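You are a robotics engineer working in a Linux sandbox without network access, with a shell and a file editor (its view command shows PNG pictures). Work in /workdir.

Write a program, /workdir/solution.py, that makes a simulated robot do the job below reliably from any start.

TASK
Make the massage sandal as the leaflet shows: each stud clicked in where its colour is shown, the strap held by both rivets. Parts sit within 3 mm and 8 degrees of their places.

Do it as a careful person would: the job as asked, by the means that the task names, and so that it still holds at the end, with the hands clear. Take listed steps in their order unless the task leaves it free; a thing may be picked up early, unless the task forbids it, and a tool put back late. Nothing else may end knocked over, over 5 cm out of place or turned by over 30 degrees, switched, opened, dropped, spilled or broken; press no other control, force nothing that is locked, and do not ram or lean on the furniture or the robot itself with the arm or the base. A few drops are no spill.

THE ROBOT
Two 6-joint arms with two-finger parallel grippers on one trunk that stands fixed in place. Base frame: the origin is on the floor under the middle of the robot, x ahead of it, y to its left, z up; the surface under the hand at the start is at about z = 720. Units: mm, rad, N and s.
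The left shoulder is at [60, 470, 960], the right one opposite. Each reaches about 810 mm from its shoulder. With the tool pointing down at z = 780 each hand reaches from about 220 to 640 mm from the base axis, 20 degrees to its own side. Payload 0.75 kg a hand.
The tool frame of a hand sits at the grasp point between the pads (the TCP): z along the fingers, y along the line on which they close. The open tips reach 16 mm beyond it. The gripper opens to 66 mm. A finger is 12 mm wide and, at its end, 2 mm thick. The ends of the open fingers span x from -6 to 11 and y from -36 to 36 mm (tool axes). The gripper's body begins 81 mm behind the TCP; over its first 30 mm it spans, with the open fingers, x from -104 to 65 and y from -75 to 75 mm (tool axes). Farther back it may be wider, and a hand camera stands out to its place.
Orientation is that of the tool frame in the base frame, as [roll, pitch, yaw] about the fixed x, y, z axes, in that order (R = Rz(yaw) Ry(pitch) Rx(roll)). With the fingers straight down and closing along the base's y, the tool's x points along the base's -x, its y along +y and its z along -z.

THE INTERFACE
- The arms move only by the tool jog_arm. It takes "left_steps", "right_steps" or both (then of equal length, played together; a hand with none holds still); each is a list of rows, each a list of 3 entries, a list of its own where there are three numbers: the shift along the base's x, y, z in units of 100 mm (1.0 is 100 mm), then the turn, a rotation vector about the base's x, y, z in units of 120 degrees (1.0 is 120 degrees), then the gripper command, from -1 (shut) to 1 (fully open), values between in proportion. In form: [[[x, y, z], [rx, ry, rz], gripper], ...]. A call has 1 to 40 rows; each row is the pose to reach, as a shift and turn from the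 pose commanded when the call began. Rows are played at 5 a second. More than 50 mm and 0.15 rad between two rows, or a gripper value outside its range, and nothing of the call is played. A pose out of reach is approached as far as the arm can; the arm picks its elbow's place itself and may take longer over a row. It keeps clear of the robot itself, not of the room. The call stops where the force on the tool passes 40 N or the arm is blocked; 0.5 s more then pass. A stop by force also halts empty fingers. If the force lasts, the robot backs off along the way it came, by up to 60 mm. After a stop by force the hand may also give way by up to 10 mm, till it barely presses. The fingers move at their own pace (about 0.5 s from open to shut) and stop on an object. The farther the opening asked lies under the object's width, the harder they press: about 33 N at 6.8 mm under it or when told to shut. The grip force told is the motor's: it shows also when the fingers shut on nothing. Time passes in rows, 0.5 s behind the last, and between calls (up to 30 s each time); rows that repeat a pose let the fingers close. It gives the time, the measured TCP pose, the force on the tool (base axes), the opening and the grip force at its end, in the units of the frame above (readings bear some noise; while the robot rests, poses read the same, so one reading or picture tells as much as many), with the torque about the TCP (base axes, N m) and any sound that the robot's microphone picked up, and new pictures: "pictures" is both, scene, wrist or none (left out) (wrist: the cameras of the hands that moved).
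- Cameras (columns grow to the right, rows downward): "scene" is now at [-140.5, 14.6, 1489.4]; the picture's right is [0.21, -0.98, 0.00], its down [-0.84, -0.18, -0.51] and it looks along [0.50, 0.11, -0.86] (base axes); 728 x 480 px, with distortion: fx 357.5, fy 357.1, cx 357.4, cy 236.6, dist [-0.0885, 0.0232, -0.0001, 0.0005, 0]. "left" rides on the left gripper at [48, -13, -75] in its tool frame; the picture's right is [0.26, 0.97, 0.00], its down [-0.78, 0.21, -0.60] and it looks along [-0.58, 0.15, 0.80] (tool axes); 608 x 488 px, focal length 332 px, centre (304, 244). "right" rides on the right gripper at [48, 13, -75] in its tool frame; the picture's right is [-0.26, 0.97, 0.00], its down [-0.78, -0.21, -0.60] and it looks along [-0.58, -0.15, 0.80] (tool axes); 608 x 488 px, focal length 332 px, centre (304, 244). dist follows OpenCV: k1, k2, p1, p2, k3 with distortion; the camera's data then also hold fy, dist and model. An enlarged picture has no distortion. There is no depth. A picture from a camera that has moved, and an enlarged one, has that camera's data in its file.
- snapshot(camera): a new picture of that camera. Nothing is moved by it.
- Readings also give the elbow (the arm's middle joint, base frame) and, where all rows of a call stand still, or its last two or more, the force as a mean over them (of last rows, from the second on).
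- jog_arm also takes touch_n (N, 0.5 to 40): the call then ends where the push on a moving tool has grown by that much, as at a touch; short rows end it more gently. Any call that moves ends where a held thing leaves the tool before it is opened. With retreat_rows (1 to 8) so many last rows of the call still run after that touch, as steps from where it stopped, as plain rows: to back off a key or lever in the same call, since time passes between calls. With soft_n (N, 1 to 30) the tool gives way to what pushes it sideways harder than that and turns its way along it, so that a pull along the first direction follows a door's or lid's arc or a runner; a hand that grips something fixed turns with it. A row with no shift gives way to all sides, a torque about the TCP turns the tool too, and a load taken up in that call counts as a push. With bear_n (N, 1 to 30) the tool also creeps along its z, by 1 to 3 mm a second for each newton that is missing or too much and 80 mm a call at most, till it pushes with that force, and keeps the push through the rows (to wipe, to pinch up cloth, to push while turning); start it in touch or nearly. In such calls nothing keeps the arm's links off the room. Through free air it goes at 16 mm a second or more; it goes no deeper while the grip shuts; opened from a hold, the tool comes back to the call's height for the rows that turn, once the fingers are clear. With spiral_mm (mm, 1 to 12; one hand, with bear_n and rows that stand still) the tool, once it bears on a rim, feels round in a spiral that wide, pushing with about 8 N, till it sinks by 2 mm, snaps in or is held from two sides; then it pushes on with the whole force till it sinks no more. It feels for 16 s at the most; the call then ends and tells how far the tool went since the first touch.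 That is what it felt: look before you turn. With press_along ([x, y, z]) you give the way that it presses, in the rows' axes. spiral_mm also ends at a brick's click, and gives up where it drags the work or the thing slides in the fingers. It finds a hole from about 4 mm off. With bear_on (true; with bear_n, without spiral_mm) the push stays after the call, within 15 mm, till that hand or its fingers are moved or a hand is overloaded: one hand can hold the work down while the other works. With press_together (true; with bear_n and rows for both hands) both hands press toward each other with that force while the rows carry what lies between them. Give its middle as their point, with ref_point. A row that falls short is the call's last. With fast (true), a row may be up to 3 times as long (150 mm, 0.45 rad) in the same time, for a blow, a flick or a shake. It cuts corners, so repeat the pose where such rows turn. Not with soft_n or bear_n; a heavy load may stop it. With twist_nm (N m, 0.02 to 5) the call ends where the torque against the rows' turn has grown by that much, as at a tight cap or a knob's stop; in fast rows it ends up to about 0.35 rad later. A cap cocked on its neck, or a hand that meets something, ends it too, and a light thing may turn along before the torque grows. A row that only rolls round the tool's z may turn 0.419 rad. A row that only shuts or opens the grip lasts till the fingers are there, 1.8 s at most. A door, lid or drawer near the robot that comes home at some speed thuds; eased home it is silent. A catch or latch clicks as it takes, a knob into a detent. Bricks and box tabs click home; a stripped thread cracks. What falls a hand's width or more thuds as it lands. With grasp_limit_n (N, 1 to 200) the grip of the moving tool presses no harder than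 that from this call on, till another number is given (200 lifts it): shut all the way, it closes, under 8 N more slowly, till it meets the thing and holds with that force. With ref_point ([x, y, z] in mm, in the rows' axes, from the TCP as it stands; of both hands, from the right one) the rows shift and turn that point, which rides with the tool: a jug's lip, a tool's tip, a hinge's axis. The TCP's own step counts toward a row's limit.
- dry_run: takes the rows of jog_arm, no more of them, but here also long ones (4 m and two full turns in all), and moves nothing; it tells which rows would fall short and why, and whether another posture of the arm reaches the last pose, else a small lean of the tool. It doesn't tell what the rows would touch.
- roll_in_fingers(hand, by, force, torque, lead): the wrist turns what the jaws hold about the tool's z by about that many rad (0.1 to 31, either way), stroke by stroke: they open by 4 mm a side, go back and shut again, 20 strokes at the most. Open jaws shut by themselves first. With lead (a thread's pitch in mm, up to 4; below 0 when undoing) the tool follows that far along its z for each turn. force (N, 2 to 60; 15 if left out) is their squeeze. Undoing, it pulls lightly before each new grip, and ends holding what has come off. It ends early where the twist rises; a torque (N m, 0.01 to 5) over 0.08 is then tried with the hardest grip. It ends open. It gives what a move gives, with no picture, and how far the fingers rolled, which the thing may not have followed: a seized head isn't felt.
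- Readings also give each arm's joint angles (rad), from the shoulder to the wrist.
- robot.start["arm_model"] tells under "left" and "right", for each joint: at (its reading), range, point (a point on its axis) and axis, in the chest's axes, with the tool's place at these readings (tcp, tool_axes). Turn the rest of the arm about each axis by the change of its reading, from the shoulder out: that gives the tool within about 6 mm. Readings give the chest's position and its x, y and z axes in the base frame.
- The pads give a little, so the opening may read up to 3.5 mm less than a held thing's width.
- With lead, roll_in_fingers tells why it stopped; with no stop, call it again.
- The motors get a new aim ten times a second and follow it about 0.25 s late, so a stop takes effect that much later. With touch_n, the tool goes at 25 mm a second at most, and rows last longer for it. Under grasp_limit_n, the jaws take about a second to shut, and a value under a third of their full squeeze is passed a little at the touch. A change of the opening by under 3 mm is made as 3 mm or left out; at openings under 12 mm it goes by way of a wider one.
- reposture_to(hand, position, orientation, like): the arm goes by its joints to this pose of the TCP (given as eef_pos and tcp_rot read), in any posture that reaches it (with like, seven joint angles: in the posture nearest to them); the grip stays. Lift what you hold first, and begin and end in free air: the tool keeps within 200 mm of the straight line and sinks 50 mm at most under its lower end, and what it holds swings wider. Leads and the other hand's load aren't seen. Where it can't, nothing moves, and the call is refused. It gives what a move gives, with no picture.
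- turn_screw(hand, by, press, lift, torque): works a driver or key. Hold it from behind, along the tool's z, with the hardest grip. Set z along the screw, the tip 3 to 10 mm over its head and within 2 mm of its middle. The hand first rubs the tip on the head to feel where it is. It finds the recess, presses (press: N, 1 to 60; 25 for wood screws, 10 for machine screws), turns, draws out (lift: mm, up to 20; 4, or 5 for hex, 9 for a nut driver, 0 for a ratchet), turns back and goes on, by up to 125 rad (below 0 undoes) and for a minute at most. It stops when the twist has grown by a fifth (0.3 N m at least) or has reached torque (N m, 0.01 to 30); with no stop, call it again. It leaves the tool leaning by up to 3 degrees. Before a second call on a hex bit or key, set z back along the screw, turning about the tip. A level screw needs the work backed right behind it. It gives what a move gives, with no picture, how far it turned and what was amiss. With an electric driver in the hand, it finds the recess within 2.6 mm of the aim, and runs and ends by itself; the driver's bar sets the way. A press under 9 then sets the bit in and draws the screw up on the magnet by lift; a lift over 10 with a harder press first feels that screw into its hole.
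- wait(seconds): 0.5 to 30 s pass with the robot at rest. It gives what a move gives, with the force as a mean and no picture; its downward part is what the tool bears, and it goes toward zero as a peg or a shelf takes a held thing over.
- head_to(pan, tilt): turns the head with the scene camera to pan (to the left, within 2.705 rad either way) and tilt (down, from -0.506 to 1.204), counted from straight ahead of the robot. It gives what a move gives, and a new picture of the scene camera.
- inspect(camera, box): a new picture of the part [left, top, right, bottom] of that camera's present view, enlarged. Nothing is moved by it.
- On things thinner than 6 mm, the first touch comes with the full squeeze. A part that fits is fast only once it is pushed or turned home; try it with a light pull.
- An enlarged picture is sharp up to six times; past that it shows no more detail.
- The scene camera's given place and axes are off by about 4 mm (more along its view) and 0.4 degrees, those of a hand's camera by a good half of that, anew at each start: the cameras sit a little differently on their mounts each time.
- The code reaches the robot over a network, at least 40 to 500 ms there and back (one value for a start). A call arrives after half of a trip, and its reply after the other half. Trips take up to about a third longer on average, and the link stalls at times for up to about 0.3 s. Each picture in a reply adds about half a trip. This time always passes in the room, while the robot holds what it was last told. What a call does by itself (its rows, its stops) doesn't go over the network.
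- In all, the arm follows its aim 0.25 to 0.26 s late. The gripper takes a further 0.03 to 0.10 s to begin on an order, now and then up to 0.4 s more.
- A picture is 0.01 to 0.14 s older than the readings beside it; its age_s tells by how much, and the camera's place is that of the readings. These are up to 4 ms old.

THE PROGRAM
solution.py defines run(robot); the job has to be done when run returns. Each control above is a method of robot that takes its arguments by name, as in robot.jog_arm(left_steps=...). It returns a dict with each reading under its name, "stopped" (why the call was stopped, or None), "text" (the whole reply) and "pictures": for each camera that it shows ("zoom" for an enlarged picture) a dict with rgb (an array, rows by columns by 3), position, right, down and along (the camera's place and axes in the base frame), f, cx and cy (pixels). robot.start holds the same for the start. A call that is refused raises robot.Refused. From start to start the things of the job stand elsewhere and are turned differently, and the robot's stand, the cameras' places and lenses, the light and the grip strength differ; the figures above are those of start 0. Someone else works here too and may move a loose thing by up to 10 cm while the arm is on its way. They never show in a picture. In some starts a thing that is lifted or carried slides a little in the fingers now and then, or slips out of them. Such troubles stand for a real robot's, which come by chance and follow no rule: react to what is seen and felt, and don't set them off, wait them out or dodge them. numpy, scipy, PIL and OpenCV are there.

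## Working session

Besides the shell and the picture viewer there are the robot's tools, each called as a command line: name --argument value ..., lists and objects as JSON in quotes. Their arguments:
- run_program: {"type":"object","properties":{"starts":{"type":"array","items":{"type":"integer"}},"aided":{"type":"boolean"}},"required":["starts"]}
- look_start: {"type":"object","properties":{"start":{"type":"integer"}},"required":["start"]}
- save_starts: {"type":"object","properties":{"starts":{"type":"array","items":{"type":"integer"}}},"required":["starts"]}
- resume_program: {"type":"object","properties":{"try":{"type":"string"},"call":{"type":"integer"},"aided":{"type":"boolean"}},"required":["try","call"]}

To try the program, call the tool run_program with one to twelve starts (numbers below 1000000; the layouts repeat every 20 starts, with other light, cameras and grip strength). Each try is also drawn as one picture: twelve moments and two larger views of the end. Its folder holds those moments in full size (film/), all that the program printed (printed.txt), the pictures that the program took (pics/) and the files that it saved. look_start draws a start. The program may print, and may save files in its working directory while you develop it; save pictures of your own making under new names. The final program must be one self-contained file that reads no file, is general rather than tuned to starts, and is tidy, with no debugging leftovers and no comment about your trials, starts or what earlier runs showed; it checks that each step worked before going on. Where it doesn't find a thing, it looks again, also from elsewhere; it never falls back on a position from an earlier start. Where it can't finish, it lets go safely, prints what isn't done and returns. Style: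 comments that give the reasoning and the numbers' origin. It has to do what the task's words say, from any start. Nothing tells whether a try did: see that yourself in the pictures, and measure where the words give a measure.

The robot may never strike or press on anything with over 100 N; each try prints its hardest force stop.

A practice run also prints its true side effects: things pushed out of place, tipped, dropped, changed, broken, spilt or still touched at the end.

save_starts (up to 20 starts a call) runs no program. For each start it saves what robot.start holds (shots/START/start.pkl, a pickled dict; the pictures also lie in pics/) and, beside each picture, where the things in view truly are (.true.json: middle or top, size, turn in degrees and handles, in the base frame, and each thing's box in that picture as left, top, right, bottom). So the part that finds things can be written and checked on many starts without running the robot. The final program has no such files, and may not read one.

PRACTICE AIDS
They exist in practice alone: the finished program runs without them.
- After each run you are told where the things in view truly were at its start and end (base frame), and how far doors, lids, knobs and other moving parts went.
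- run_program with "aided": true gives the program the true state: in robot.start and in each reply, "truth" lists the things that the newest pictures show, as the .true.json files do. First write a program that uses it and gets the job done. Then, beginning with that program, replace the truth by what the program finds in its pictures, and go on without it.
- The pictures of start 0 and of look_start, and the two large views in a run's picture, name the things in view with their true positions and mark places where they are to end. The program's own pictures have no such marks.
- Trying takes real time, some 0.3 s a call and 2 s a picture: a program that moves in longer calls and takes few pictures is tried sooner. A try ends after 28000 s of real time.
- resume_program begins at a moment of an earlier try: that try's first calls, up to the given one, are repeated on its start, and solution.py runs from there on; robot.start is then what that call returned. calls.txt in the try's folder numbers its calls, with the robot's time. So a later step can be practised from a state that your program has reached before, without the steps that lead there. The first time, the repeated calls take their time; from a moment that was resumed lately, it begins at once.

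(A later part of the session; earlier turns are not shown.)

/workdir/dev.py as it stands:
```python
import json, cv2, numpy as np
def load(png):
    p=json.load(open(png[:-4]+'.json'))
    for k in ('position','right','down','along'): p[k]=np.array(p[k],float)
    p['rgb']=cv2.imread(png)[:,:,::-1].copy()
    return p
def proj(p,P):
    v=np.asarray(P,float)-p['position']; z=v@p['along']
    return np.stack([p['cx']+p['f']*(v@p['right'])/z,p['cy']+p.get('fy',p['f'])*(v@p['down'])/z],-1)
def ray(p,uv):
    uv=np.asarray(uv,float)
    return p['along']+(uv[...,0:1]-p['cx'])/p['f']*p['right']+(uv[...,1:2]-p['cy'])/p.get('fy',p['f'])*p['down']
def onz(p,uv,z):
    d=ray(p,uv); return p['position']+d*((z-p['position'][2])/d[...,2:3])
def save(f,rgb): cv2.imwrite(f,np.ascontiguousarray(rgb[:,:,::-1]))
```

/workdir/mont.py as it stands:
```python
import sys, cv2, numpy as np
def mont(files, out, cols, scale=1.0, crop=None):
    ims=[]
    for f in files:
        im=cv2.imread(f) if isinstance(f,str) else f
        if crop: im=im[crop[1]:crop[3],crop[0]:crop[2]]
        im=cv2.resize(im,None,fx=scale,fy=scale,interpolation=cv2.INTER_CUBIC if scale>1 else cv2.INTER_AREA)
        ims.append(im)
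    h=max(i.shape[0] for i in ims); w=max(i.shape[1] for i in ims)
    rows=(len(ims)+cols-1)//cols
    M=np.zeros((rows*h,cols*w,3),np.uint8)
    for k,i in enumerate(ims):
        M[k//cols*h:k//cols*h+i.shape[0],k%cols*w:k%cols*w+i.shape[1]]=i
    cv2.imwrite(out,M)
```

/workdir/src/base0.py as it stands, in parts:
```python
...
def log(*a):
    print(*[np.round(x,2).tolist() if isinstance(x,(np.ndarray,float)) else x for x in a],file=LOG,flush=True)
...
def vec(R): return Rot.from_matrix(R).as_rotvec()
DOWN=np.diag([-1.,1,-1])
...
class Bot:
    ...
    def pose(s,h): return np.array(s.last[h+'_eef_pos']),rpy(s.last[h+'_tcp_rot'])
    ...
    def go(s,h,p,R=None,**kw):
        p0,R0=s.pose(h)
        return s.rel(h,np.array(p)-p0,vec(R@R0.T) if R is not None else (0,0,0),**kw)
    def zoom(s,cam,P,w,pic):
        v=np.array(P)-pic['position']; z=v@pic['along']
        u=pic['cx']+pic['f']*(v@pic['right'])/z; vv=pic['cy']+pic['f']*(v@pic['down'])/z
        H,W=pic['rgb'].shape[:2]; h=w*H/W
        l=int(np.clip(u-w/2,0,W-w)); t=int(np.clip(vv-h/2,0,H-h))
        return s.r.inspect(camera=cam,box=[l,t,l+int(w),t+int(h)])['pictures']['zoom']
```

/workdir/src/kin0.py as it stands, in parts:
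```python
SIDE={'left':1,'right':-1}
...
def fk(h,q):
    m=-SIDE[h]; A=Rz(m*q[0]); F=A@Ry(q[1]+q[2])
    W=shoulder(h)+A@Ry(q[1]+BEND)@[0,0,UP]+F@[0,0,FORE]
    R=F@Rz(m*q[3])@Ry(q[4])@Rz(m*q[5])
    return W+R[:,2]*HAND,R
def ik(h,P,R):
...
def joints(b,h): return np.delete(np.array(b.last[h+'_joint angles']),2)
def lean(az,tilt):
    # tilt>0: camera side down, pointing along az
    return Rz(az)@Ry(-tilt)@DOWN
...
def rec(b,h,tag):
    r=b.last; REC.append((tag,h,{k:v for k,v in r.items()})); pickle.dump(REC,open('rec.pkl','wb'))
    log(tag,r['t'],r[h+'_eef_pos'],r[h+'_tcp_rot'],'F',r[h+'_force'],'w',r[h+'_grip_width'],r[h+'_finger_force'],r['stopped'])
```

View /workdir/v/a.png

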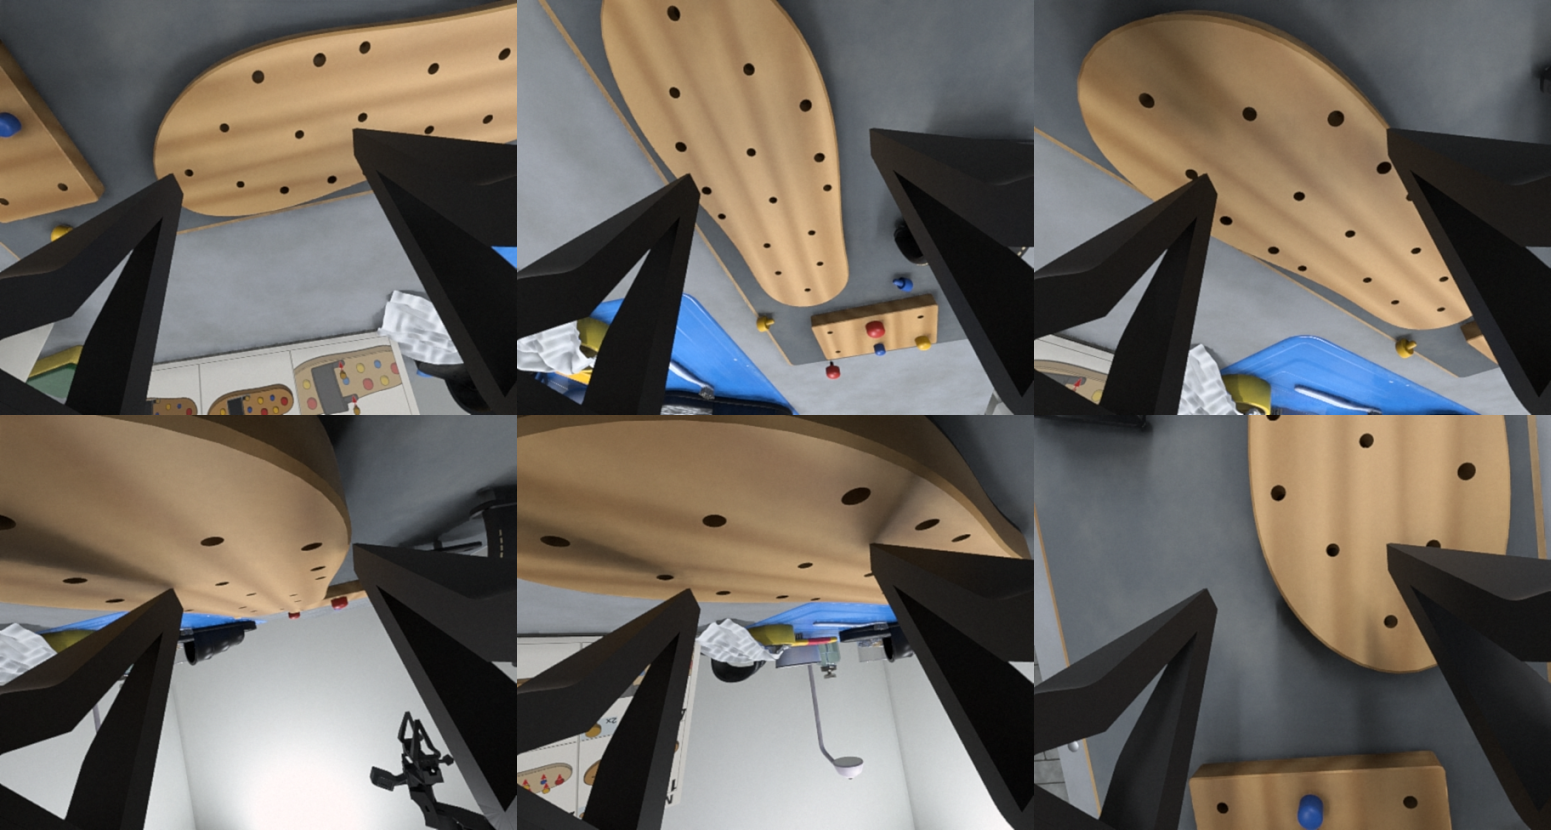

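```bash
cd /workdir; cat > t_pnp.py <<'E'
from dev import *
import pickle,sys,itertools
from scipy.spatial.transform import Rotation as Rot
from scipy.optimize import least_squares
np.set_printoptions(precision=2,suppress=True,linewidth=200)
HO=np.array([(-112,2),(-80,20),(-80,-17),(-45,18),(-43,-19),(-4,-1),(35,0),(81,26),(79,-16),(112,8),(-6,39),(-6,-39),(18,39),(52,39),(18,-39),(52,-39)],float)
def holes(p):
    im=p['rgb'].astype(np.float32); r=cv2.GaussianBlur(im[:,:,0],(0,0),0.6)
    bg=cv2.morphologyEx(r,cv2.MORPH_CLOSE,cv2.getStructuringElement(cv2.MORPH_ELLIPSE,(35,35)))
    wood=(im[:,:,0]-im[:,:,2])>0.22*im[:,:,0]+4
    n,l,st,c=cv2.connectedComponentsWithStats((r<0.6*bg).astype(np.uint8)); out=[]
    for i in range(1,n):
        x,y,w,h,a=st[i]
        if a<6 or a>2500 or x<4 or y<4 or x+w>r.shape[1]-4 or y+h>r.shape[0]-4: continue
        sl=np.s_[y-4:y+h+4,x-4:x+w+4]; m=(l[sl]==i).astype(np.uint8)
        d2=cv2.dilate(m,np.ones((5,5)))>0; ring=(cv2.dilate(m,np.ones((9,9)))>0)&~d2
        if wood[sl][ring].mean()<0.8: continue
        b=np.median(r[sl][ring]); k=np.percentile(r[sl][m>0],50)
        W=np.clip((b*.9-r[sl])/(b*.9-k*1.2),0,1)*d2; yy,xx=np.mgrid[sl]
        out.append([(W*xx).sum()/W.sum(),(W*yy).sum()/W.sum(),W.sum()])
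    return np.array(out)
def cam(p): return np.c_[p['right'],p['down'],p['along']]
def fit(p,Hw,B):
    C=cam(p); u,s,v=np.linalg.svd(C); C=u@v; o=p['position']
    def pr(x,P):
        v=(P-o-x[:3])@(Rot.from_rotvec(x[3:]).as_matrix()@C); return np.c_[p['cx']-.5+p['f']*v[:,0]/v[:,2],p['cy']-.5+p['f']*v[:,1]/v[:,2]]
    sig=np.array([10,10,10,.08,.08,.08]); x0=np.zeros(6); U=pr(x0,Hw)
    best=None; B=B[np.argsort(-B[:,2])]
    for i,j in itertools.combinations(range(min(4,len(B))),2):
      for a in np.where(np.linalg.norm(U-B[i,:2],axis=1)<90)[0]:
        for b in np.where(np.linalg.norm(U-B[j,:2],axis=1)<90)[0]:
            if a==b: continue
            I=np.array([i,j]);A=np.array([a,b]); x=x0
            for gate in (15,8,4,2.5):
                s=least_squares(lambda x:np.r_[(pr(x,Hw[A])-B[I,:2]).ravel()/.4,x/sig],x,x_scale=sig); x=s.x
                D=np.linalg.norm(pr(x,Hw)[None]-B[:,None,:2],axis=2); I=np.where(D.min(1)<gate)[0]; A=D.argmin(1)[I]
                if len(I)<2: break
            sc=len(I)*10-s.cost
            if best is None or sc>best[0]: best=(sc,x,I,A,pr(x,Hw[A])-B[I,:2])
            if best[0]>len(B)*10-20: return best+(C,)
    return best+(C,)
if __name__=='__main__':
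  Hw=np.c_[472+HO[:,1],-HO[:,0],np.full(16,754.)]
  for tag,h,r in pickle.load(open('runs/005_start1/rec.pkl','rb'))[:29]:
    if h not in r.get('pictures',{}): continue
    p=r['pictures'][h]; B=holes(p)
    if len(B)<3: continue
    sc,x,I,A,res,C=fit(p,Hw,B)
    P=np.array(r[h+'_eef_pos']); R=Rot.from_euler('xyz',r[h+'_tcp_rot']).as_matrix()
    dR=Rot.from_rotvec(x[3:]).as_matrix(); Pt=p['position']+x[:3]+dR@(P-p['position'])
    print(tag,len(I),len(B),'rms %.2f'%np.sqrt((res**2).mean()),'P',P,'dtcp',Pt-P,'drot',np.degrees(x[3:]),'tool',np.degrees(R.T@x[3:]))
E
python3 t_pnp.py
```

```text
pose 14 18 rms 0.10 P [448.4 -62.7 846.6] dtcp [-3.12  4.78  0.9 ] drot [ 1.15 -1.17  0.83] tool [-1.15 -1.17 -0.84]
pose 3 22 rms 0.07 P [448.5 -60.4 837.4] dtcp [ 18.15   9.97 -35.37] drot [-5.32  0.66 -6.17] tool [-0.23  5.21  6.29]
pose 15 16 rms 0.49 P [451.4 -61.8 794.2] dtcp [-0.91  2.87  1.1 ] drot [ 1.14 -1.12  0.8 ] tool [ 0.32 -1.57 -0.8 ]
pose 8 11 rms 0.12 P [460.2 -56.1 773.8] dtcp [-7.09 -1.55 -3.52] drot [-0.97 -1.71 -2.68] tool [3.21 0.8  0.35]
pose 10 13 rms 0.27 P [477.5 -52.9 772.1] dtcp [-11.13  -2.54   1.43] drot [-0.89 -1.88 -2.48] tool [ 3.15 -0.56  0.49]
pose 5 7 rms 0.02 P [ 434.  -105.3  792.2] dtcp [8.53 3.11 2.7 ] drot [-0.04 -1.96  4.91] tool [ 0.94 -0.42 -5.18]
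pose 7 10 rms 0.03 P [407.3 -97.5 829.9] dtcp [ 4.8   1.3  -0.36] drot [ 1.48 -1.39  5.23] tool [ 1.94 -1.2  -5.13]
base 8 12 rms 0.49 P [464.8 -61.5 774.1] dtcp [ 6.85 -1.56 -3.55] drot [-0.87 -1.73  4.27] tool [-2.17  0.88 -4.06]
step0+1 7 12 rms 0.43 P [465.  -61.6 774.1] dtcp [ 6.89 -1.54 -3.54] drot [-0.88 -1.75  4.18] tool [-2.09  0.89 -4.02]
step0+1 7 12 rms 0.43 P [464.9 -61.7 774. ] dtcp [ 6.89 -1.53 -3.57] drot [-0.87 -1.72  4.2 ] tool [-2.13  0.88 -4.01]
step0+1 8 13 rms 0.45 P [465.  -61.8 774. ] dtcp [ 6.89 -1.65 -3.46] drot [-0.91 -1.7   4.21] tool [-2.13  0.93 -4.  ]
step0-1 7 14 rms 0.34 P [465.  -61.8 774. ] dtcp [ 6.93 -1.48 -3.62] drot [-0.85 -1.68  4.29] tool [-2.21  0.87 -4.04]
step0-1 6 11 rms 0.26 P [465.2 -61.8 774. ] dtcp [ 6.86 -1.16 -3.7 ] drot [-0.84 -1.69  4.28] tool [-2.2   0.86 -4.04]
step0-1 6 12 rms 0.14 P [465.6 -61.8 774.3] dtcp [ 6.87 -1.18 -3.66] drot [-0.87 -1.69  4.3 ] tool [-2.22  0.88 -4.05]
step0-1 6 10 rms 0.30 P [463.8 -62.1 774.2] dtcp [ 6.91 -1.24 -3.86] drot [-0.73 -1.77  3.91] tool [-1.87  0.72 -3.87]
step1+1 8 10 rms 0.87 P [463.5 -61.8 774. ] dtcp [ 6.62 -1.81 -3.82] drot [-1.04 -2.05  4.35] tool [-2.01  1.02 -4.37]
step1+1 8 12 rms 0.89 P [463.7 -61.7 773.8] dtcp [ 6.42 -1.65 -3.9 ] drot [-1.   -2.06  4.41] tool [-2.06  0.98 -4.42]
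step1+1 8 15 rms 0.89 P [462.8 -60.5 774. ] dtcp [ 6.46 -1.25 -3.96] drot [-0.91 -2.06  4.49] tool [-2.12  0.89 -4.47]
step1-1 8 13 rms 0.88 P [462.8 -60.5 774. ] dtcp [ 6.47 -1.25 -3.96] drot [-0.91 -2.05  4.49] tool [-2.13  0.89 -4.46]
step1-1 7 11 rms 0.47 P [462.3 -60.9 773.9] dtcp [ 6.69 -1.88 -3.63] drot [-0.83 -1.65  4.46] tool [-2.36  0.83 -4.12]
step1-1 8 10 rms 0.82 P [462.5 -61.2 773.7] dtcp [ 6.64 -1.67 -3.86] drot [-0.88 -2.    4.49] tool [-2.17  0.85 -4.42]
step1-1 8 13 rms 0.72 P [463.1 -62.  773.8] dtcp [ 6.85 -1.41 -3.89] drot [-0.91 -1.94  4.48] tool [-2.19  0.88 -4.37]
step2+1 8 12 rms 0.67 P [463.1 -62.  773.8] dtcp [ 6.95 -1.38 -3.84] drot [-0.87 -1.92  4.5 ] tool [-2.22  0.85 -4.36]
step2+1 8 13 rms 0.68 P [463.1 -62.1 773.8] dtcp [ 6.96 -1.4  -3.83] drot [-0.88 -1.92  4.5 ] tool [-2.22  0.86 -4.36]
step2+1 8 12 rms 0.84 P [463.1 -62.5 774.4] dtcp [ 6.89 -1.46 -3.69] drot [-0.99 -2.11  4.4 ] tool [-2.01  0.96 -4.45]
step2-1 5 14 rms 1.05 P [463.9 -63.3 774.5] dtcp [ 6.24 -3.91 -2.05] drot [-1.44 -0.92  4.16] tool [-2.55  1.48 -3.39]
step2-1 4 13 rms 0.83 P [463.9 -63.2 774.5] dtcp [ 6.24 -3.89 -2.03] drot [-1.42 -0.93  4.18] tool [-2.56  1.44 -3.42]
step2-1 4 12 rms 0.60 P [464.  -63.1 774.7] dtcp [ 6.72 -3.02 -3.6 ] drot [-1.06 -2.46  4.95] tool [-2.21  1.01 -5.08]
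step2-1 4 14 rms 0.80 P [464.1 -63.  774.8] dtcp [ 5.87 -3.85 -2.25] drot [-1.41 -0.9   4.2 ] tool [-2.6   1.43 -3.41]
```

```bash
cd /workdir; cat > src/cmd0.py <<'E'
class Arm:
    def __init__(s,b,h):
        s.b=b; s.h=h; s.cp,s.cR=b.pose(h); s.qc=s.q()
    def q(s):
        q0=joints(s.b,s.h); P,R=s.b.pose(s.h)
        return q0
    def play(s,poses,pictures='none',**kw):
        rows=[[((p-s.cp)/100).tolist(),(vec(Q@s.cR.T)/2.0944).tolist(),s.b.g[s.h]] for p,Q in poses]
        s.b.last=s.b.r.jog_arm(**{s.h+'_steps':rows},pictures=pictures,**kw); s.cp,s.cR=poses[-1]
        return s.b.last
    def toq(s,q,hold=0,**kw):
        q0=s.qc; n=1
        while True:
            S=[fk(s.h,q0+(q-q0)*i/n) for i in range(n+1)]
            if max(max(np.linalg.norm(a[0]-c[0])/40,np.linalg.norm(vec(a[1]@c[1].T))/0.13) for a,c in zip(S,S[1:]))<1: break
            n+=1
        s.qc=q.copy(); return s.play(S[1:]+[S[-1]]*hold,**kw)
    def show(s,tag):
        r=s.b.last; P,R=s.b.pose(s.h)
        log(tag,r['t'],'q-qc',((s.q()-s.qc)*1000).round().astype(int),'P-cp',(P-s.cp).round(1),'F',r[s.h+'_force'],r['stopped'])
E
cat > src/e3.py <<'E'
def run(robot):
    b=Bot(robot); h='right'
    b.go('left',[300,560,1020])
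    a=Arm(b,h)
    log(fk(h,a.qc)[0],a.cp)
    q=ik(h,np.array([400.,-60,880]),lean(1.5,0.9))[0]; log(q)
    a.toq(q); a.show('arr')
    for i in range(4): b.last=robot.wait(seconds=0.5); a.show('w')
    b.last=robot.wait(seconds=5); a.show('w5')
    for s in (1,-1):
        for i in range(8):
            a.toq(a.qc+s*np.array([.005,.005,.005,.015,.015,.015])); a.show('inc%+d'%s)
        b.last=robot.wait(seconds=3); a.show('w3')
    for amp in (1,-1,2,-2):
        a.toq(q+amp*.05); a.toq(q); a.show('from%+d'%amp)
        b.last=robot.wait(seconds=2); a.show('w2')
    for amp in (1,-1):
        A=amp*np.array([.02,.02,.025,.06,.06,.06])
        a.play([fk(h,q+A*k) for k in (1,1,-.8,-.8,.6,.6,-.45,-.45,.3,.3,-.15,-.15,0)]); a.show('dither')
        b.last=robot.wait(seconds=2); a.show('w2')
E
cat src/base0.py src/kin0.py src/cmd0.py src/e3.py > solution.py
```

```text
(no output)
```

run_program --starts '[1]' --aided true

```text
start 1: the program crashed; ended at 65 s after 38 calls; force stops 0; side effects: none; picture: runs/006_start1/film.png
truly, at the start (base frame, mm): wooden sandal sole middle [472.0, 0.0, 742.0], turned -90.0 degrees; black sandal strap middle [339.0, 54.0, 763.0], turned -18.0 degrees; large red massage stud middle [420.0, 210.0, 747.0], turned -90.0 degrees; medium yellow massage stud middle [370.0, 260.0, 746.0], turned -90.0 degrees; small blue massage stud middle [420.0, -210.0, 746.0], turned -90.0 degrees; large red massage stud middle [540.0, -210.0, 740.0], turned 88.0 degrees; medium yellow massage stud middle [537.0, 178.0, 738.0], turned -80.0 degrees; small blue massage stud middle [384.0, 155.0, 736.0], turned 49.0 degrees; medium yellow massage stud middle [517.0, -245.0, 738.0], turned -35.0 degrees; large red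 massage stud middle [488.0, 319.0, 741.0], turned 81.0 degrees; medium yellow massage stud middle [434.0, -305.0, 738.0], turned 5.0 degrees; small blue massage stud middle [420.0, 260.0, 746.0], turned -90.0 degrees; brass rivet middle [335.0, -180.0, 736.0], turned 5.0 degrees; brass rivet middle [310.0, -242.0, 736.0], turned 19.0 degrees; grey work board middle [410.0, 0.0, 732.0], turned -90.0 degrees
truly, at the end (base frame, mm): wooden sandal sole middle [472.0, 0.0, 742.0], turned -90.0 degrees; black sandal strap middle [332.0, -12.0, 763.0], turned -18.0 degrees; large red massage stud middle [420.0, 210.0, 747.0], turned -90.0 degrees; medium yellow massage stud middle [370.0, 260.0, 746.0], turned -90.0 degrees; small blue massage stud middle [420.0, -210.0, 746.0], turned -90.0 degrees; large red massage stud middle [540.0, -210.0, 740.0], turned 88.0 degrees; medium yellow massage stud middle [537.0, 178.0, 738.0], turned -80.0 degrees; small blue massage stud middle [384.0, 155.0, 736.0], turned 49.0 degrees; medium yellow massage stud middle [517.0, -245.0, 738.0], turned -35.0 degrees; large red massage stud middle [488.0, 319.0, 741.0], turned 81.0 degrees; medium yellow massage stud middle [434.0, -305.0, 738.0], turned 5.0 degrees; small blue massage stud middle [420.0, 260.0, 746.0], turned -90.0 degrees; brass rivet middle [335.0, -180.0, 736.0], turned 5.0 degrees; brass rivet middle [310.0, -242.0, 736.0], turned 19.0 degrees; grey work board middle [410.0, 0.0, 732.0], turned -90.0 degrees; cream brush cup middle [610.0, -370.0, 768.0], turned -90.0 degrees
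Traceback (most recent call last):
  File "solution.py", line 113, in run
    a.play([fk(h,q+A*k) for k in (1,1,-.8,-.8,.6,.6,-.45,-.45,.3,.3,-.15,-.15,0)]); a.show('dither')
    ~~~~~~^^^^^^^^^^^^^^^^^^^^^^^^^^^^^^^^^^^^^^^^^^^^^^^^^^^^^^^^^^^^^^^^^^^^^^^^
  File "solution.py", line 83, in play
    s.b.last=s.b.r.jog_arm(**{s.h+'_steps':rows},pictures=pictures,**kw); s.cp,s.cR=poses[-1]
             ~~~~~~~~~~~~~^^^^^^^^^^^^^^^^^^^^^^^^^^^^^^^^^^^^^^^^^^^^^^
Refused: row 3 steps farther than a row can; nothing moved
```

```bash
cd /workdir; d=$(ls -d runs/*|tail -1); cat $d/log.txt | cut -c1-250
```

```text
[349.6, -53.55, 1009.84] [349.3, -53.8, 1009.8]
[0.66, 0.47, 1.82, 1.35, 0.64, -1.91]
arr 7.7 q-qc [-6, 26, -12, -30, 40, 27] P-cp [-5.3, -1.3, -9.6] F [3.2, 2.6, -2.3] None
w 9.0 q-qc [-6, 24, -9, -27, 35, 25] P-cp [-5.0, -2.2, -10.2] F [3.4, 1.9, -2.6] None
w 10.3 q-qc [-6, 24, -9, -27, 35, 25] P-cp [-5.0, -2.2, -10.2] F [3.5, 2.3, -1.5] None
w 11.5 q-qc [-6, 24, -9, -27, 35, 25] P-cp [-5.0, -2.2, -10.2] F [2.7, 2.6, -2.4] None
w 12.8 q-qc [-6, 24, -9, -27, 35, 25] P-cp [-5.0, -2.2, -10.2] F [3.5, 1.4, -2.6] None
w5 18.6 q-qc [-6, 24, -9, -27, 35, 25] P-cp [-5.0, -2.2, -10.2] F [3.5, 2.4, -2.8] None
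inc+1 19.6 q-qc [-11, 19, -14, -31, 31, 24] P-cp [-0.8, -2.9, -6.4] F [2.7, 1.7, -1.5] None
inc+1 20.6 q-qc [-13, 14, -8, -18, 24, 11] P-cp [0.4, -3.7, -4.6] F [2.8, 2.5, -1.2] None
inc+1 21.6 q-qc [-12, 9, -12, -26, 30, 20] P-cp [0.7, -2.9, -0.8] F [1.0, 1.7, 0.3] None
inc+1 22.5 q-qc [-14, 4, -15, -20, 33, 11] P-cp [2.2, -2.0, 3.3] F [1.8, 0.4, 1.4] None
inc+1 23.5 q-qc [-12, -1, -11, -16, 28, 17] P-cp [2.0, -1.9, 4.9] F [0.6, 1.0, 1.0] None
inc+1 24.5 q-qc [-10, -6, -11, -24, 20, 21] P-cp [1.7, -1.6, 6.0] F [1.3, 0.7, 0.9] None
inc+1 25.5 q-qc [-11, -13, -5, -18, 23, 9] P-cp [1.1, -2.1, 7.8] F [1.1, 0.4, 1.4] None
inc+1 26.5 q-qc [-9, -7, -10, -23, 25, 15] P-cp [1.4, -1.5, 7.1] F [-0.4, -0.2, 2.9] None
w3 30.3 q-qc [-9, -7, -10, -23, 25, 17] P-cp [1.2, -1.4, 6.9] F [0.7, 0.7, 2.8] None
inc-1 31.3 q-qc [-6, -2, -4, -11, 35, 20] P-cp [-3.3, -0.2, 4.5] F [0.9, 0.6, 0.1] None
inc-1 32.3 q-qc [-6, 3, 1, -14, 36, 21] P-cp [-5.4, -1.8, 0.0] F [-0.4, -0.4, 0.6] None
inc-1 33.2 q-qc [-7, 8, -1, -16, 39, 25] P-cp [-5.6, -2.5, -2.6] F [-2.0, -1.4, -1.0] None
inc-1 34.2 q-qc [-7, 13, -1, -26, 36, 32] P-cp [-6.3, -3.4, -6.2] F [-0.3, -1.1, -1.7] None
inc-1 35.2 q-qc [-7, 20, -3, -28, 39, 33] P-cp [-6.3, -3.3, -8.0] F [-0.7, -0.5, -1.6] None
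inc-1 36.4 q-qc [-7, 25, -3, -31, 40, 37] P-cp [-7.2, -3.5, -11.6] F [0.3, -0.5, -2.6] None
inc-1 37.4 q-qc [-6, 23, 2, -21, 34, 28] P-cp [-7.2, -3.9, -11.8] F [-0.3, -0.2, -2.2] None
inc-1 38.4 q-qc [-9, 26, 3, -22, 40, 25] P-cp [-7.3, -4.7, -13.5] F [0.0, 0.0, -2.8] None
w3 42.2 q-qc [-9, 24, 3, -23, 40, 25] P-cp [-7.2, -5.0, -13.3] F [0.2, 0.6, -3.6] None
from+1 44.5 q-qc [-13, 24, -4, -39, 46, 44] P-cp [-5.9, -5.5, -11.4] F [0.3, 0.0, -1.9] None
w2 47.3 q-qc [-13, 22, -5, -41, 44, 41] P-cp [-5.1, -5.6, -11.2] F [0.9, 0.0, -2.1] None
from-1 49.7 q-qc [-8, -11, -19, -37, 25, 34] P-cp [2.1, 0.1, 10.6] F [-0.4, 0.0, 1.1] None
w2 52.5 q-qc [-6, -11, -18, -32, 26, 34] P-cp [0.9, 0.7, 10.5] F [-0.4, 0.3, 1.6] None
from+2 55.3 q-qc [-4, 21, 9, -22, 37, 32] P-cp [-10.3, -3.9, -12.9] F [-0.4, 1.0, -2.7] None
w2 58.0 q-qc [-4, 21, 7, -27, 37, 32] P-cp [-9.8, -4.0, -12.7] F [0.5, -0.8, -2.9] None
from-2 61.3 q-qc [-11, -16, -14, -37, 28, 34] P-cp [2.2, -1.9, 11.1] F [0.3, 0.2, 0.3] None
w2 64.1 q-qc [-11, -16, -12, -37, 28, 38] P-cp [1.6, -1.8, 10.5] F [0.9, 0.9, 1.2] None
```

```bash
cd /workdir; cat > src/e4.py <<'E'
def run(robot):
    b=Bot(robot)
    b.go('left',[300,450,1020])
    A={h:Arm(b,h) for h in SIDE}
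    def view(h,P,R,w=170,d=45):
        a=A[h]; P=np.array(P,float)
        T=P-R@np.array([2,0,16])-R@np.array([-.48,-.13*-SIDE[h],.87])*d
        qs=ik(h,T,R)
        if not qs: log('no ik',P); return
        q=min(qs,key=lambda q:np.abs(q-a.qc).sum())
        up=ik(h,T+[0,0,70],R); 
        a.toq(min(up,key=lambda u:np.abs(q-u).sum()))
        a.toq(q,hold=1,pictures='wrist'); rec(b,h,'v')
        pic=b.last['pictures'][h]
        if w: b.zoom(h,P,w,pic)
        a.toq(min(up,key=lambda u:np.abs(q-u).sum()))
    view('right',[434,-305,738],lean(1.57,-0.55))
    view('right',[335,-180,736],lean(-1.5,-0.55))
    view('right',[540,-210,740],lean(0,0.0))
    view('right',[420,-210,746],lean(1.3,0.9))
    T={t['name']:t for t in b.last['truth']}
    A['right'].toq(ik('right',np.array([300.,-450,1000]),DOWN)[0])
    view('left',[384,155,736],lean(2.4,-0.55))
    view('left',[488,319,741],lean(0.4,0.9),d=50)
    s=[t for t in b.last['truth']+robot.snapshot(camera='scene')['truth'] if 'strap' in t['name']][-1]; log(s)
    c=np.array(s['centre'])
    view('left',c+[0,0,20],lean(-1.88,0.9),w=0,d=70)
    view('left',c+[0,0,20],lean(-0.31,0.9),w=0,d=70)
    view('left',c+[0,0,20],lean(-1.88,-0.5),w=0,d=70)
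E
cat src/base0.py src/kin0.py src/cmd0.py src/e4.py > solution.py
```

```text
(no output)
```

run_program --starts '[1]' --aided true

```text
start 1: the program crashed; ended at 33 s after 18 calls; force stops 0; side effects: none; picture: runs/007_start1/film.png
truly, at the start (base frame, mm): wooden sandal sole middle [472.0, 0.0, 742.0], turned -90.0 degrees; black sandal strap middle [339.0, 54.0, 763.0], turned -18.0 degrees; large red massage stud middle [420.0, 210.0, 747.0], turned -90.0 degrees; medium yellow massage stud middle [370.0, 260.0, 746.0], turned -90.0 degrees; small blue massage stud middle [420.0, -210.0, 746.0], turned -90.0 degrees; large red massage stud middle [540.0, -210.0, 740.0], turned 88.0 degrees; medium yellow massage stud middle [537.0, 178.0, 738.0], turned -80.0 degrees; small blue massage stud middle [384.0, 155.0, 736.0], turned 49.0 degrees; medium yellow massage stud middle [517.0, -245.0, 738.0], turned -35.0 degrees; large red massage stud middle [488.0, 319.0, 741.0], turned 81.0 degrees; medium yellow massage stud middle [434.0, -305.0, 738.0], turned 5.0 degrees; small blue massage stud middle [420.0, 260.0, 746.0], turned -90.0 degrees; brass rivet middle [335.0, -180.0, 736.0], turned 5.0 degrees; brass rivet middle [310.0, -242.0, 736.0], turned 19.0 degrees; grey work board middle [410.0, 0.0, 732.0], turned -90.0 degrees
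truly, at the end (base frame, mm): wooden sandal sole middle [472.0, 0.0, 742.0], turned -90.0 degrees; black sandal strap middle [339.0, 54.0, 763.0], turned -18.0 degrees; large red massage stud middle [420.0, 210.0, 747.0], turned -90.0 degrees; medium yellow massage stud middle [370.0, 260.0, 746.0], turned -90.0 degrees; small blue massage stud middle [420.0, -210.0, 746.0], turned -90.0 degrees; large red massage stud middle [540.0, -210.0, 740.0], turned 88.0 degrees; medium yellow massage stud middle [537.0, 178.0, 738.0], turned -80.0 degrees; small blue massage stud middle [384.0, 155.0, 736.0], turned 49.0 degrees; medium yellow massage stud middle [517.0, -245.0, 738.0], turned -35.0 degrees; large red massage stud middle [488.0, 319.0, 741.0], turned 81.0 degrees; medium yellow massage stud middle [434.0, -305.0, 738.0], turned 5.0 degrees; small blue massage stud middle [420.0, 260.0, 746.0], turned -90.0 degrees; brass rivet middle [335.0, -180.0, 736.0], turned 5.0 degrees; brass rivet middle [310.0, -242.0, 736.0], turned 19.0 degrees; cream brush cup middle [611.0, -372.0, 768.0], turned -91.0 degrees; sponge middle [750.0, -410.0, 736.0]
Traceback (most recent call last):
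  File "solution.py", line 117, in run
    view('left',[384,155,736],lean(2.4,-0.55))
    ~~~~^^^^^^^^^^^^^^^^^^^^^^^^^^^^^^^^^^^^^^
  File "solution.py", line 106, in view
    a.toq(min(up,key=lambda u:np.abs(q-u).sum()))
          ~~~^^^^^^^^^^^^^^^^^^^^^^^^^^^^^^^^^^^
ValueError: min() iterable argument is empty
```

```bash
cd /workdir; d=$(ls -d runs/*|tail -1); cat $d/log.txt | cut -c1-200; python3 -c "
from mont import mont
import glob
fs=sorted(glob.glob('$d/pics/*_zoom.png'))+sorted(glob.glob('$d/pics/*_left.png'))[-3:]; print(fs)
mont(fs,'v/a.png',3,0.85)
"
```

```text
v 6.9 [428.6, -295.4, 805.0] [3.114, -0.534, -1.569] F [1.1, 0.3, 1.5] w 65.9 0.0 None
v 16.3 [340.7, -191.2, 803.3] [3.126, -0.532, 1.646] F [0.3, 1.0, 1.3] w 65.9 0.0 None
v 23.0 [516.5, -205.9, 802.1] [3.126, 0.003, 3.139] F [2.3, 1.0, 1.4] w 65.9 0.0 None
v 29.9 [592.1, -293.4, 808.2] [-2.754, 0.766, -2.277] F [-2.8, 1.9, 14.4] w 65.9 0.1 None
['runs/007_start1/pics/005_zoom.png', 'runs/007_start1/pics/010_zoom.png', 'runs/007_start1/pics/015_zoom.png', 'runs/007_start1/pics/020_zoom.png', 'runs/007_start1/pics/000_left.png']
```

View /workdir/v/a.png

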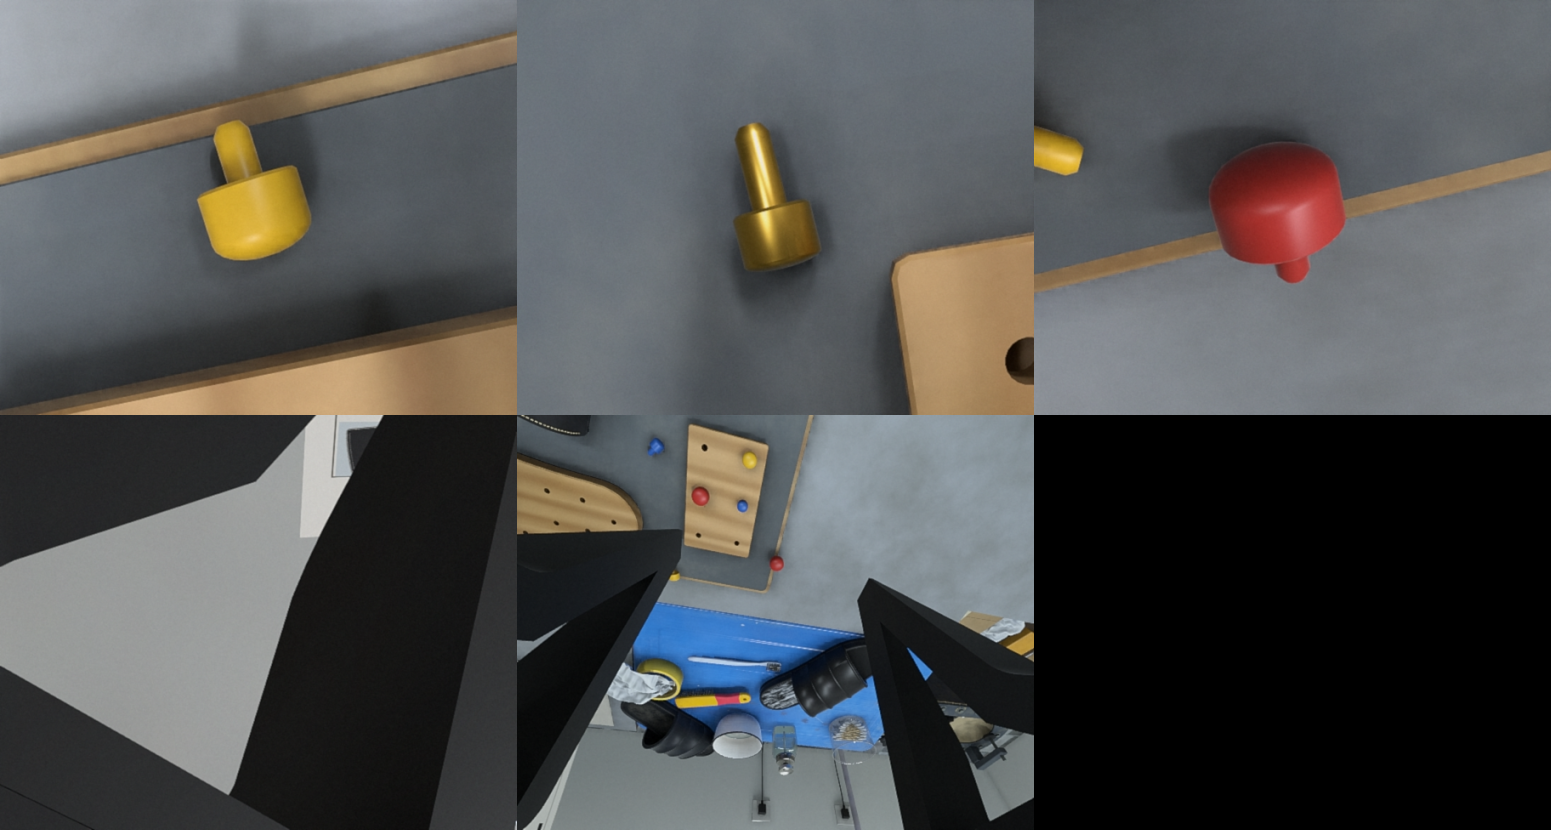

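```bash
cd /workdir; cat > t_prof.py <<'E'
from dev import *
from scipy.optimize import least_squares
from scipy.spatial.transform import Rotation as Rot
np.set_printoptions(precision=2,suppress=True,linewidth=200)
A=np.linspace(0,2*np.pi,96,endpoint=False); N=np.c_[np.cos(A),np.sin(A)]; Cc=N[::2]
def sd(p,c,a,parts,U):
    e1=np.cross(a,[.3,.5,.8]); e1/=np.linalg.norm(e1); e2=np.cross(a,e1); circ=Cc[:,:1]*e1+Cc[:,1:]*e2
    D=[]
    for pr in parts:
        pr=np.array(pr); P=c+pr[:,0,None,None]*a+pr[:,1,None,None]*circ
        h=((proj(p,P.reshape(-1,3))-.5)@N.T).max(0); D.append((U@N.T-h).max(1))
    return np.minimum(*D)
def parts(R,x):
    h1,h2,r2,H,L,rs,ch,rt,cb=x
    # dome: quarter superellipse
    return [[(0,R-cb),(-cb,R),(-h1,R),(-h1-(H-h1)*.3,R*(1-h2*.1)),(-h1-(H-h1)*.6,R*h2*.8),(-h1-(H-h1)*.87,R*r2),(-H,.1)],[(0,rs),(L-ch,rs),(L,rt)]]
for f,R,Ltot,c,az in [('005',8,21,(434,-305,738),-1.5),('010',6,22,(335,-180,736),1.65),('015',10,22,(540,-210,740),0)]:
    p=load(f'runs/007_start1/pics/{f}_zoom.png'); im=p['rgb'].astype(float)
    m=((im[:,:,2]<.36*im[:,:,0])&(im[:,:,0]-im[:,:,2]>25)) if f=='005' else (im[:,:,0]-im[:,:,2]>(12 if f=='010' else 30))&((im[:,:,1]<.5*im[:,:,0])|(f=='010'))
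    n,l,st,ce=cv2.connectedComponentsWithStats(m.astype(np.uint8)); k=1+np.argmin(np.linalg.norm(ce[1:]-[304,244],axis=1)+1e3*(st[1:,4]<2000))
    big=cv2.resize((l==k).astype(np.float32),None,fx=4,fy=4,interpolation=cv2.INTER_LINEAR)
    U=max(cv2.findContours((big>.5).astype(np.uint8),cv2.RETR_EXTERNAL,cv2.CHAIN_APPROX_NONE)[0],key=len)[::6,0]/4-.375
    c0=onz(p,ce[k],c[2])
    def res(x):
        a=np.array([np.cos(x[3])*np.cos(x[4]),np.sin(x[3])*np.cos(x[4]),np.sin(x[4])])
        return np.r_[sd(p,c0+x[:3],a,parts(R,x[5:]),U),x[4]*10,(x[8]+x[9]-Ltot)*(0.3 if f!='015' else 3)]
    x=np.array([0,0,0,az,0,8,1,.5,Ltot-9 if R>6 else 9,9 if R>6 else 13,2.6,1.5,1.7,.4])
    s=least_squares(res,x,loss='soft_l1'); print(f,s.x,np.sqrt(np.mean(s.fun**2))); x=s.x
    print(np.round(parts(R,x[5:])[0],2).tolist(),np.round(parts(R,x[5:])[1],2).tolist(),c0+x[:3])
E
python3 t_prof.py
```

```text
005 [ 0.28 -2.57 -1.73 -1.53  0.26  7.42  0.89  0.23 11.45  9.74  2.47  1.61  2.46  0.  ] 1.0365711255661736
[[0.0, 8.0], [-0.0, 8.0], [-7.42, 8.0], [-8.63, 7.29], [-9.84, 5.68], [-10.93, 1.83], [-11.45, 0.1]] [[0.0, 2.47], [8.13, 2.47], [9.74, 2.46]] [ 435.09 -308.78  736.27]
010 [ 0.16 -0.18  1.1   1.67 -0.05  7.91  0.91  0.41  9.04 13.13  2.68  1.49  1.77  0.36] 0.34518775257955103
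[[0.0, 5.64], [-0.36, 6.0], [-7.91, 6.0], [-8.25, 5.46], [-8.59, 4.36], [-8.9, 2.48], [-9.04, 0.1]] [[0.0, 2.68], [11.63, 2.68], [13.13, 1.77]] [ 334.03 -180.    737.1 ]
015 [ 7.14 -1.   -7.16 -0.06 -0.08  6.2   1.24  0.13  9.86 10.42  2.49  1.19  1.63  0.  ] 1.0222758524517916
[[0.0, 10.0], [-0.0, 10.0], [-6.2, 10.0], [-7.3, 8.76], [-8.4, 9.93], [-9.38, 1.28], [-9.86, 0.1]] [[0.0, 2.49], [9.23, 2.49], [10.42, 1.63]] [ 545.73 -213.43  732.84]
```

```bash
cd /workdir; python3 - <<'E'
from dev import *
from mont import mont
ims=[]
for f in ['runs/004_start1/pics/003_right.png','runs/005_start1/pics/%s'%sorted(__import__('os').listdir('runs/005_start1/pics'))[11].replace('json','png'),'runs/004_start1/pics/006_right.png']:
    im=cv2.imread(f); im=(255*(im/255.)**0.6).astype(np.uint8)
    for x0,y0 in ([(160,190),(390,135)] if '006' not in f[-14:] or '005_' in f else [(264,160)]):
        c=cv2.resize(im[y0:y0+80,x0:x0+80],None,fx=6,fy=6,interpolation=cv2.INTER_CUBIC)
        for k in range(0,80,10):
            cv2.putText(c,str(x0+k),(k*6,10),0,.35,(0,0,255)); cv2.line(c,(k*6+3,12),(k*6+3,20),(0,0,255)); cv2.putText(c,str(y0+k),(0,k*6+6),0,.35,(0,160,0)); cv2.line(c,(24,k*6+3),(32,k*6+3),(0,160,0))
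        ims.append(c)
mont(ims,'v/a.png',3)
E
```

```text
(no output)
```

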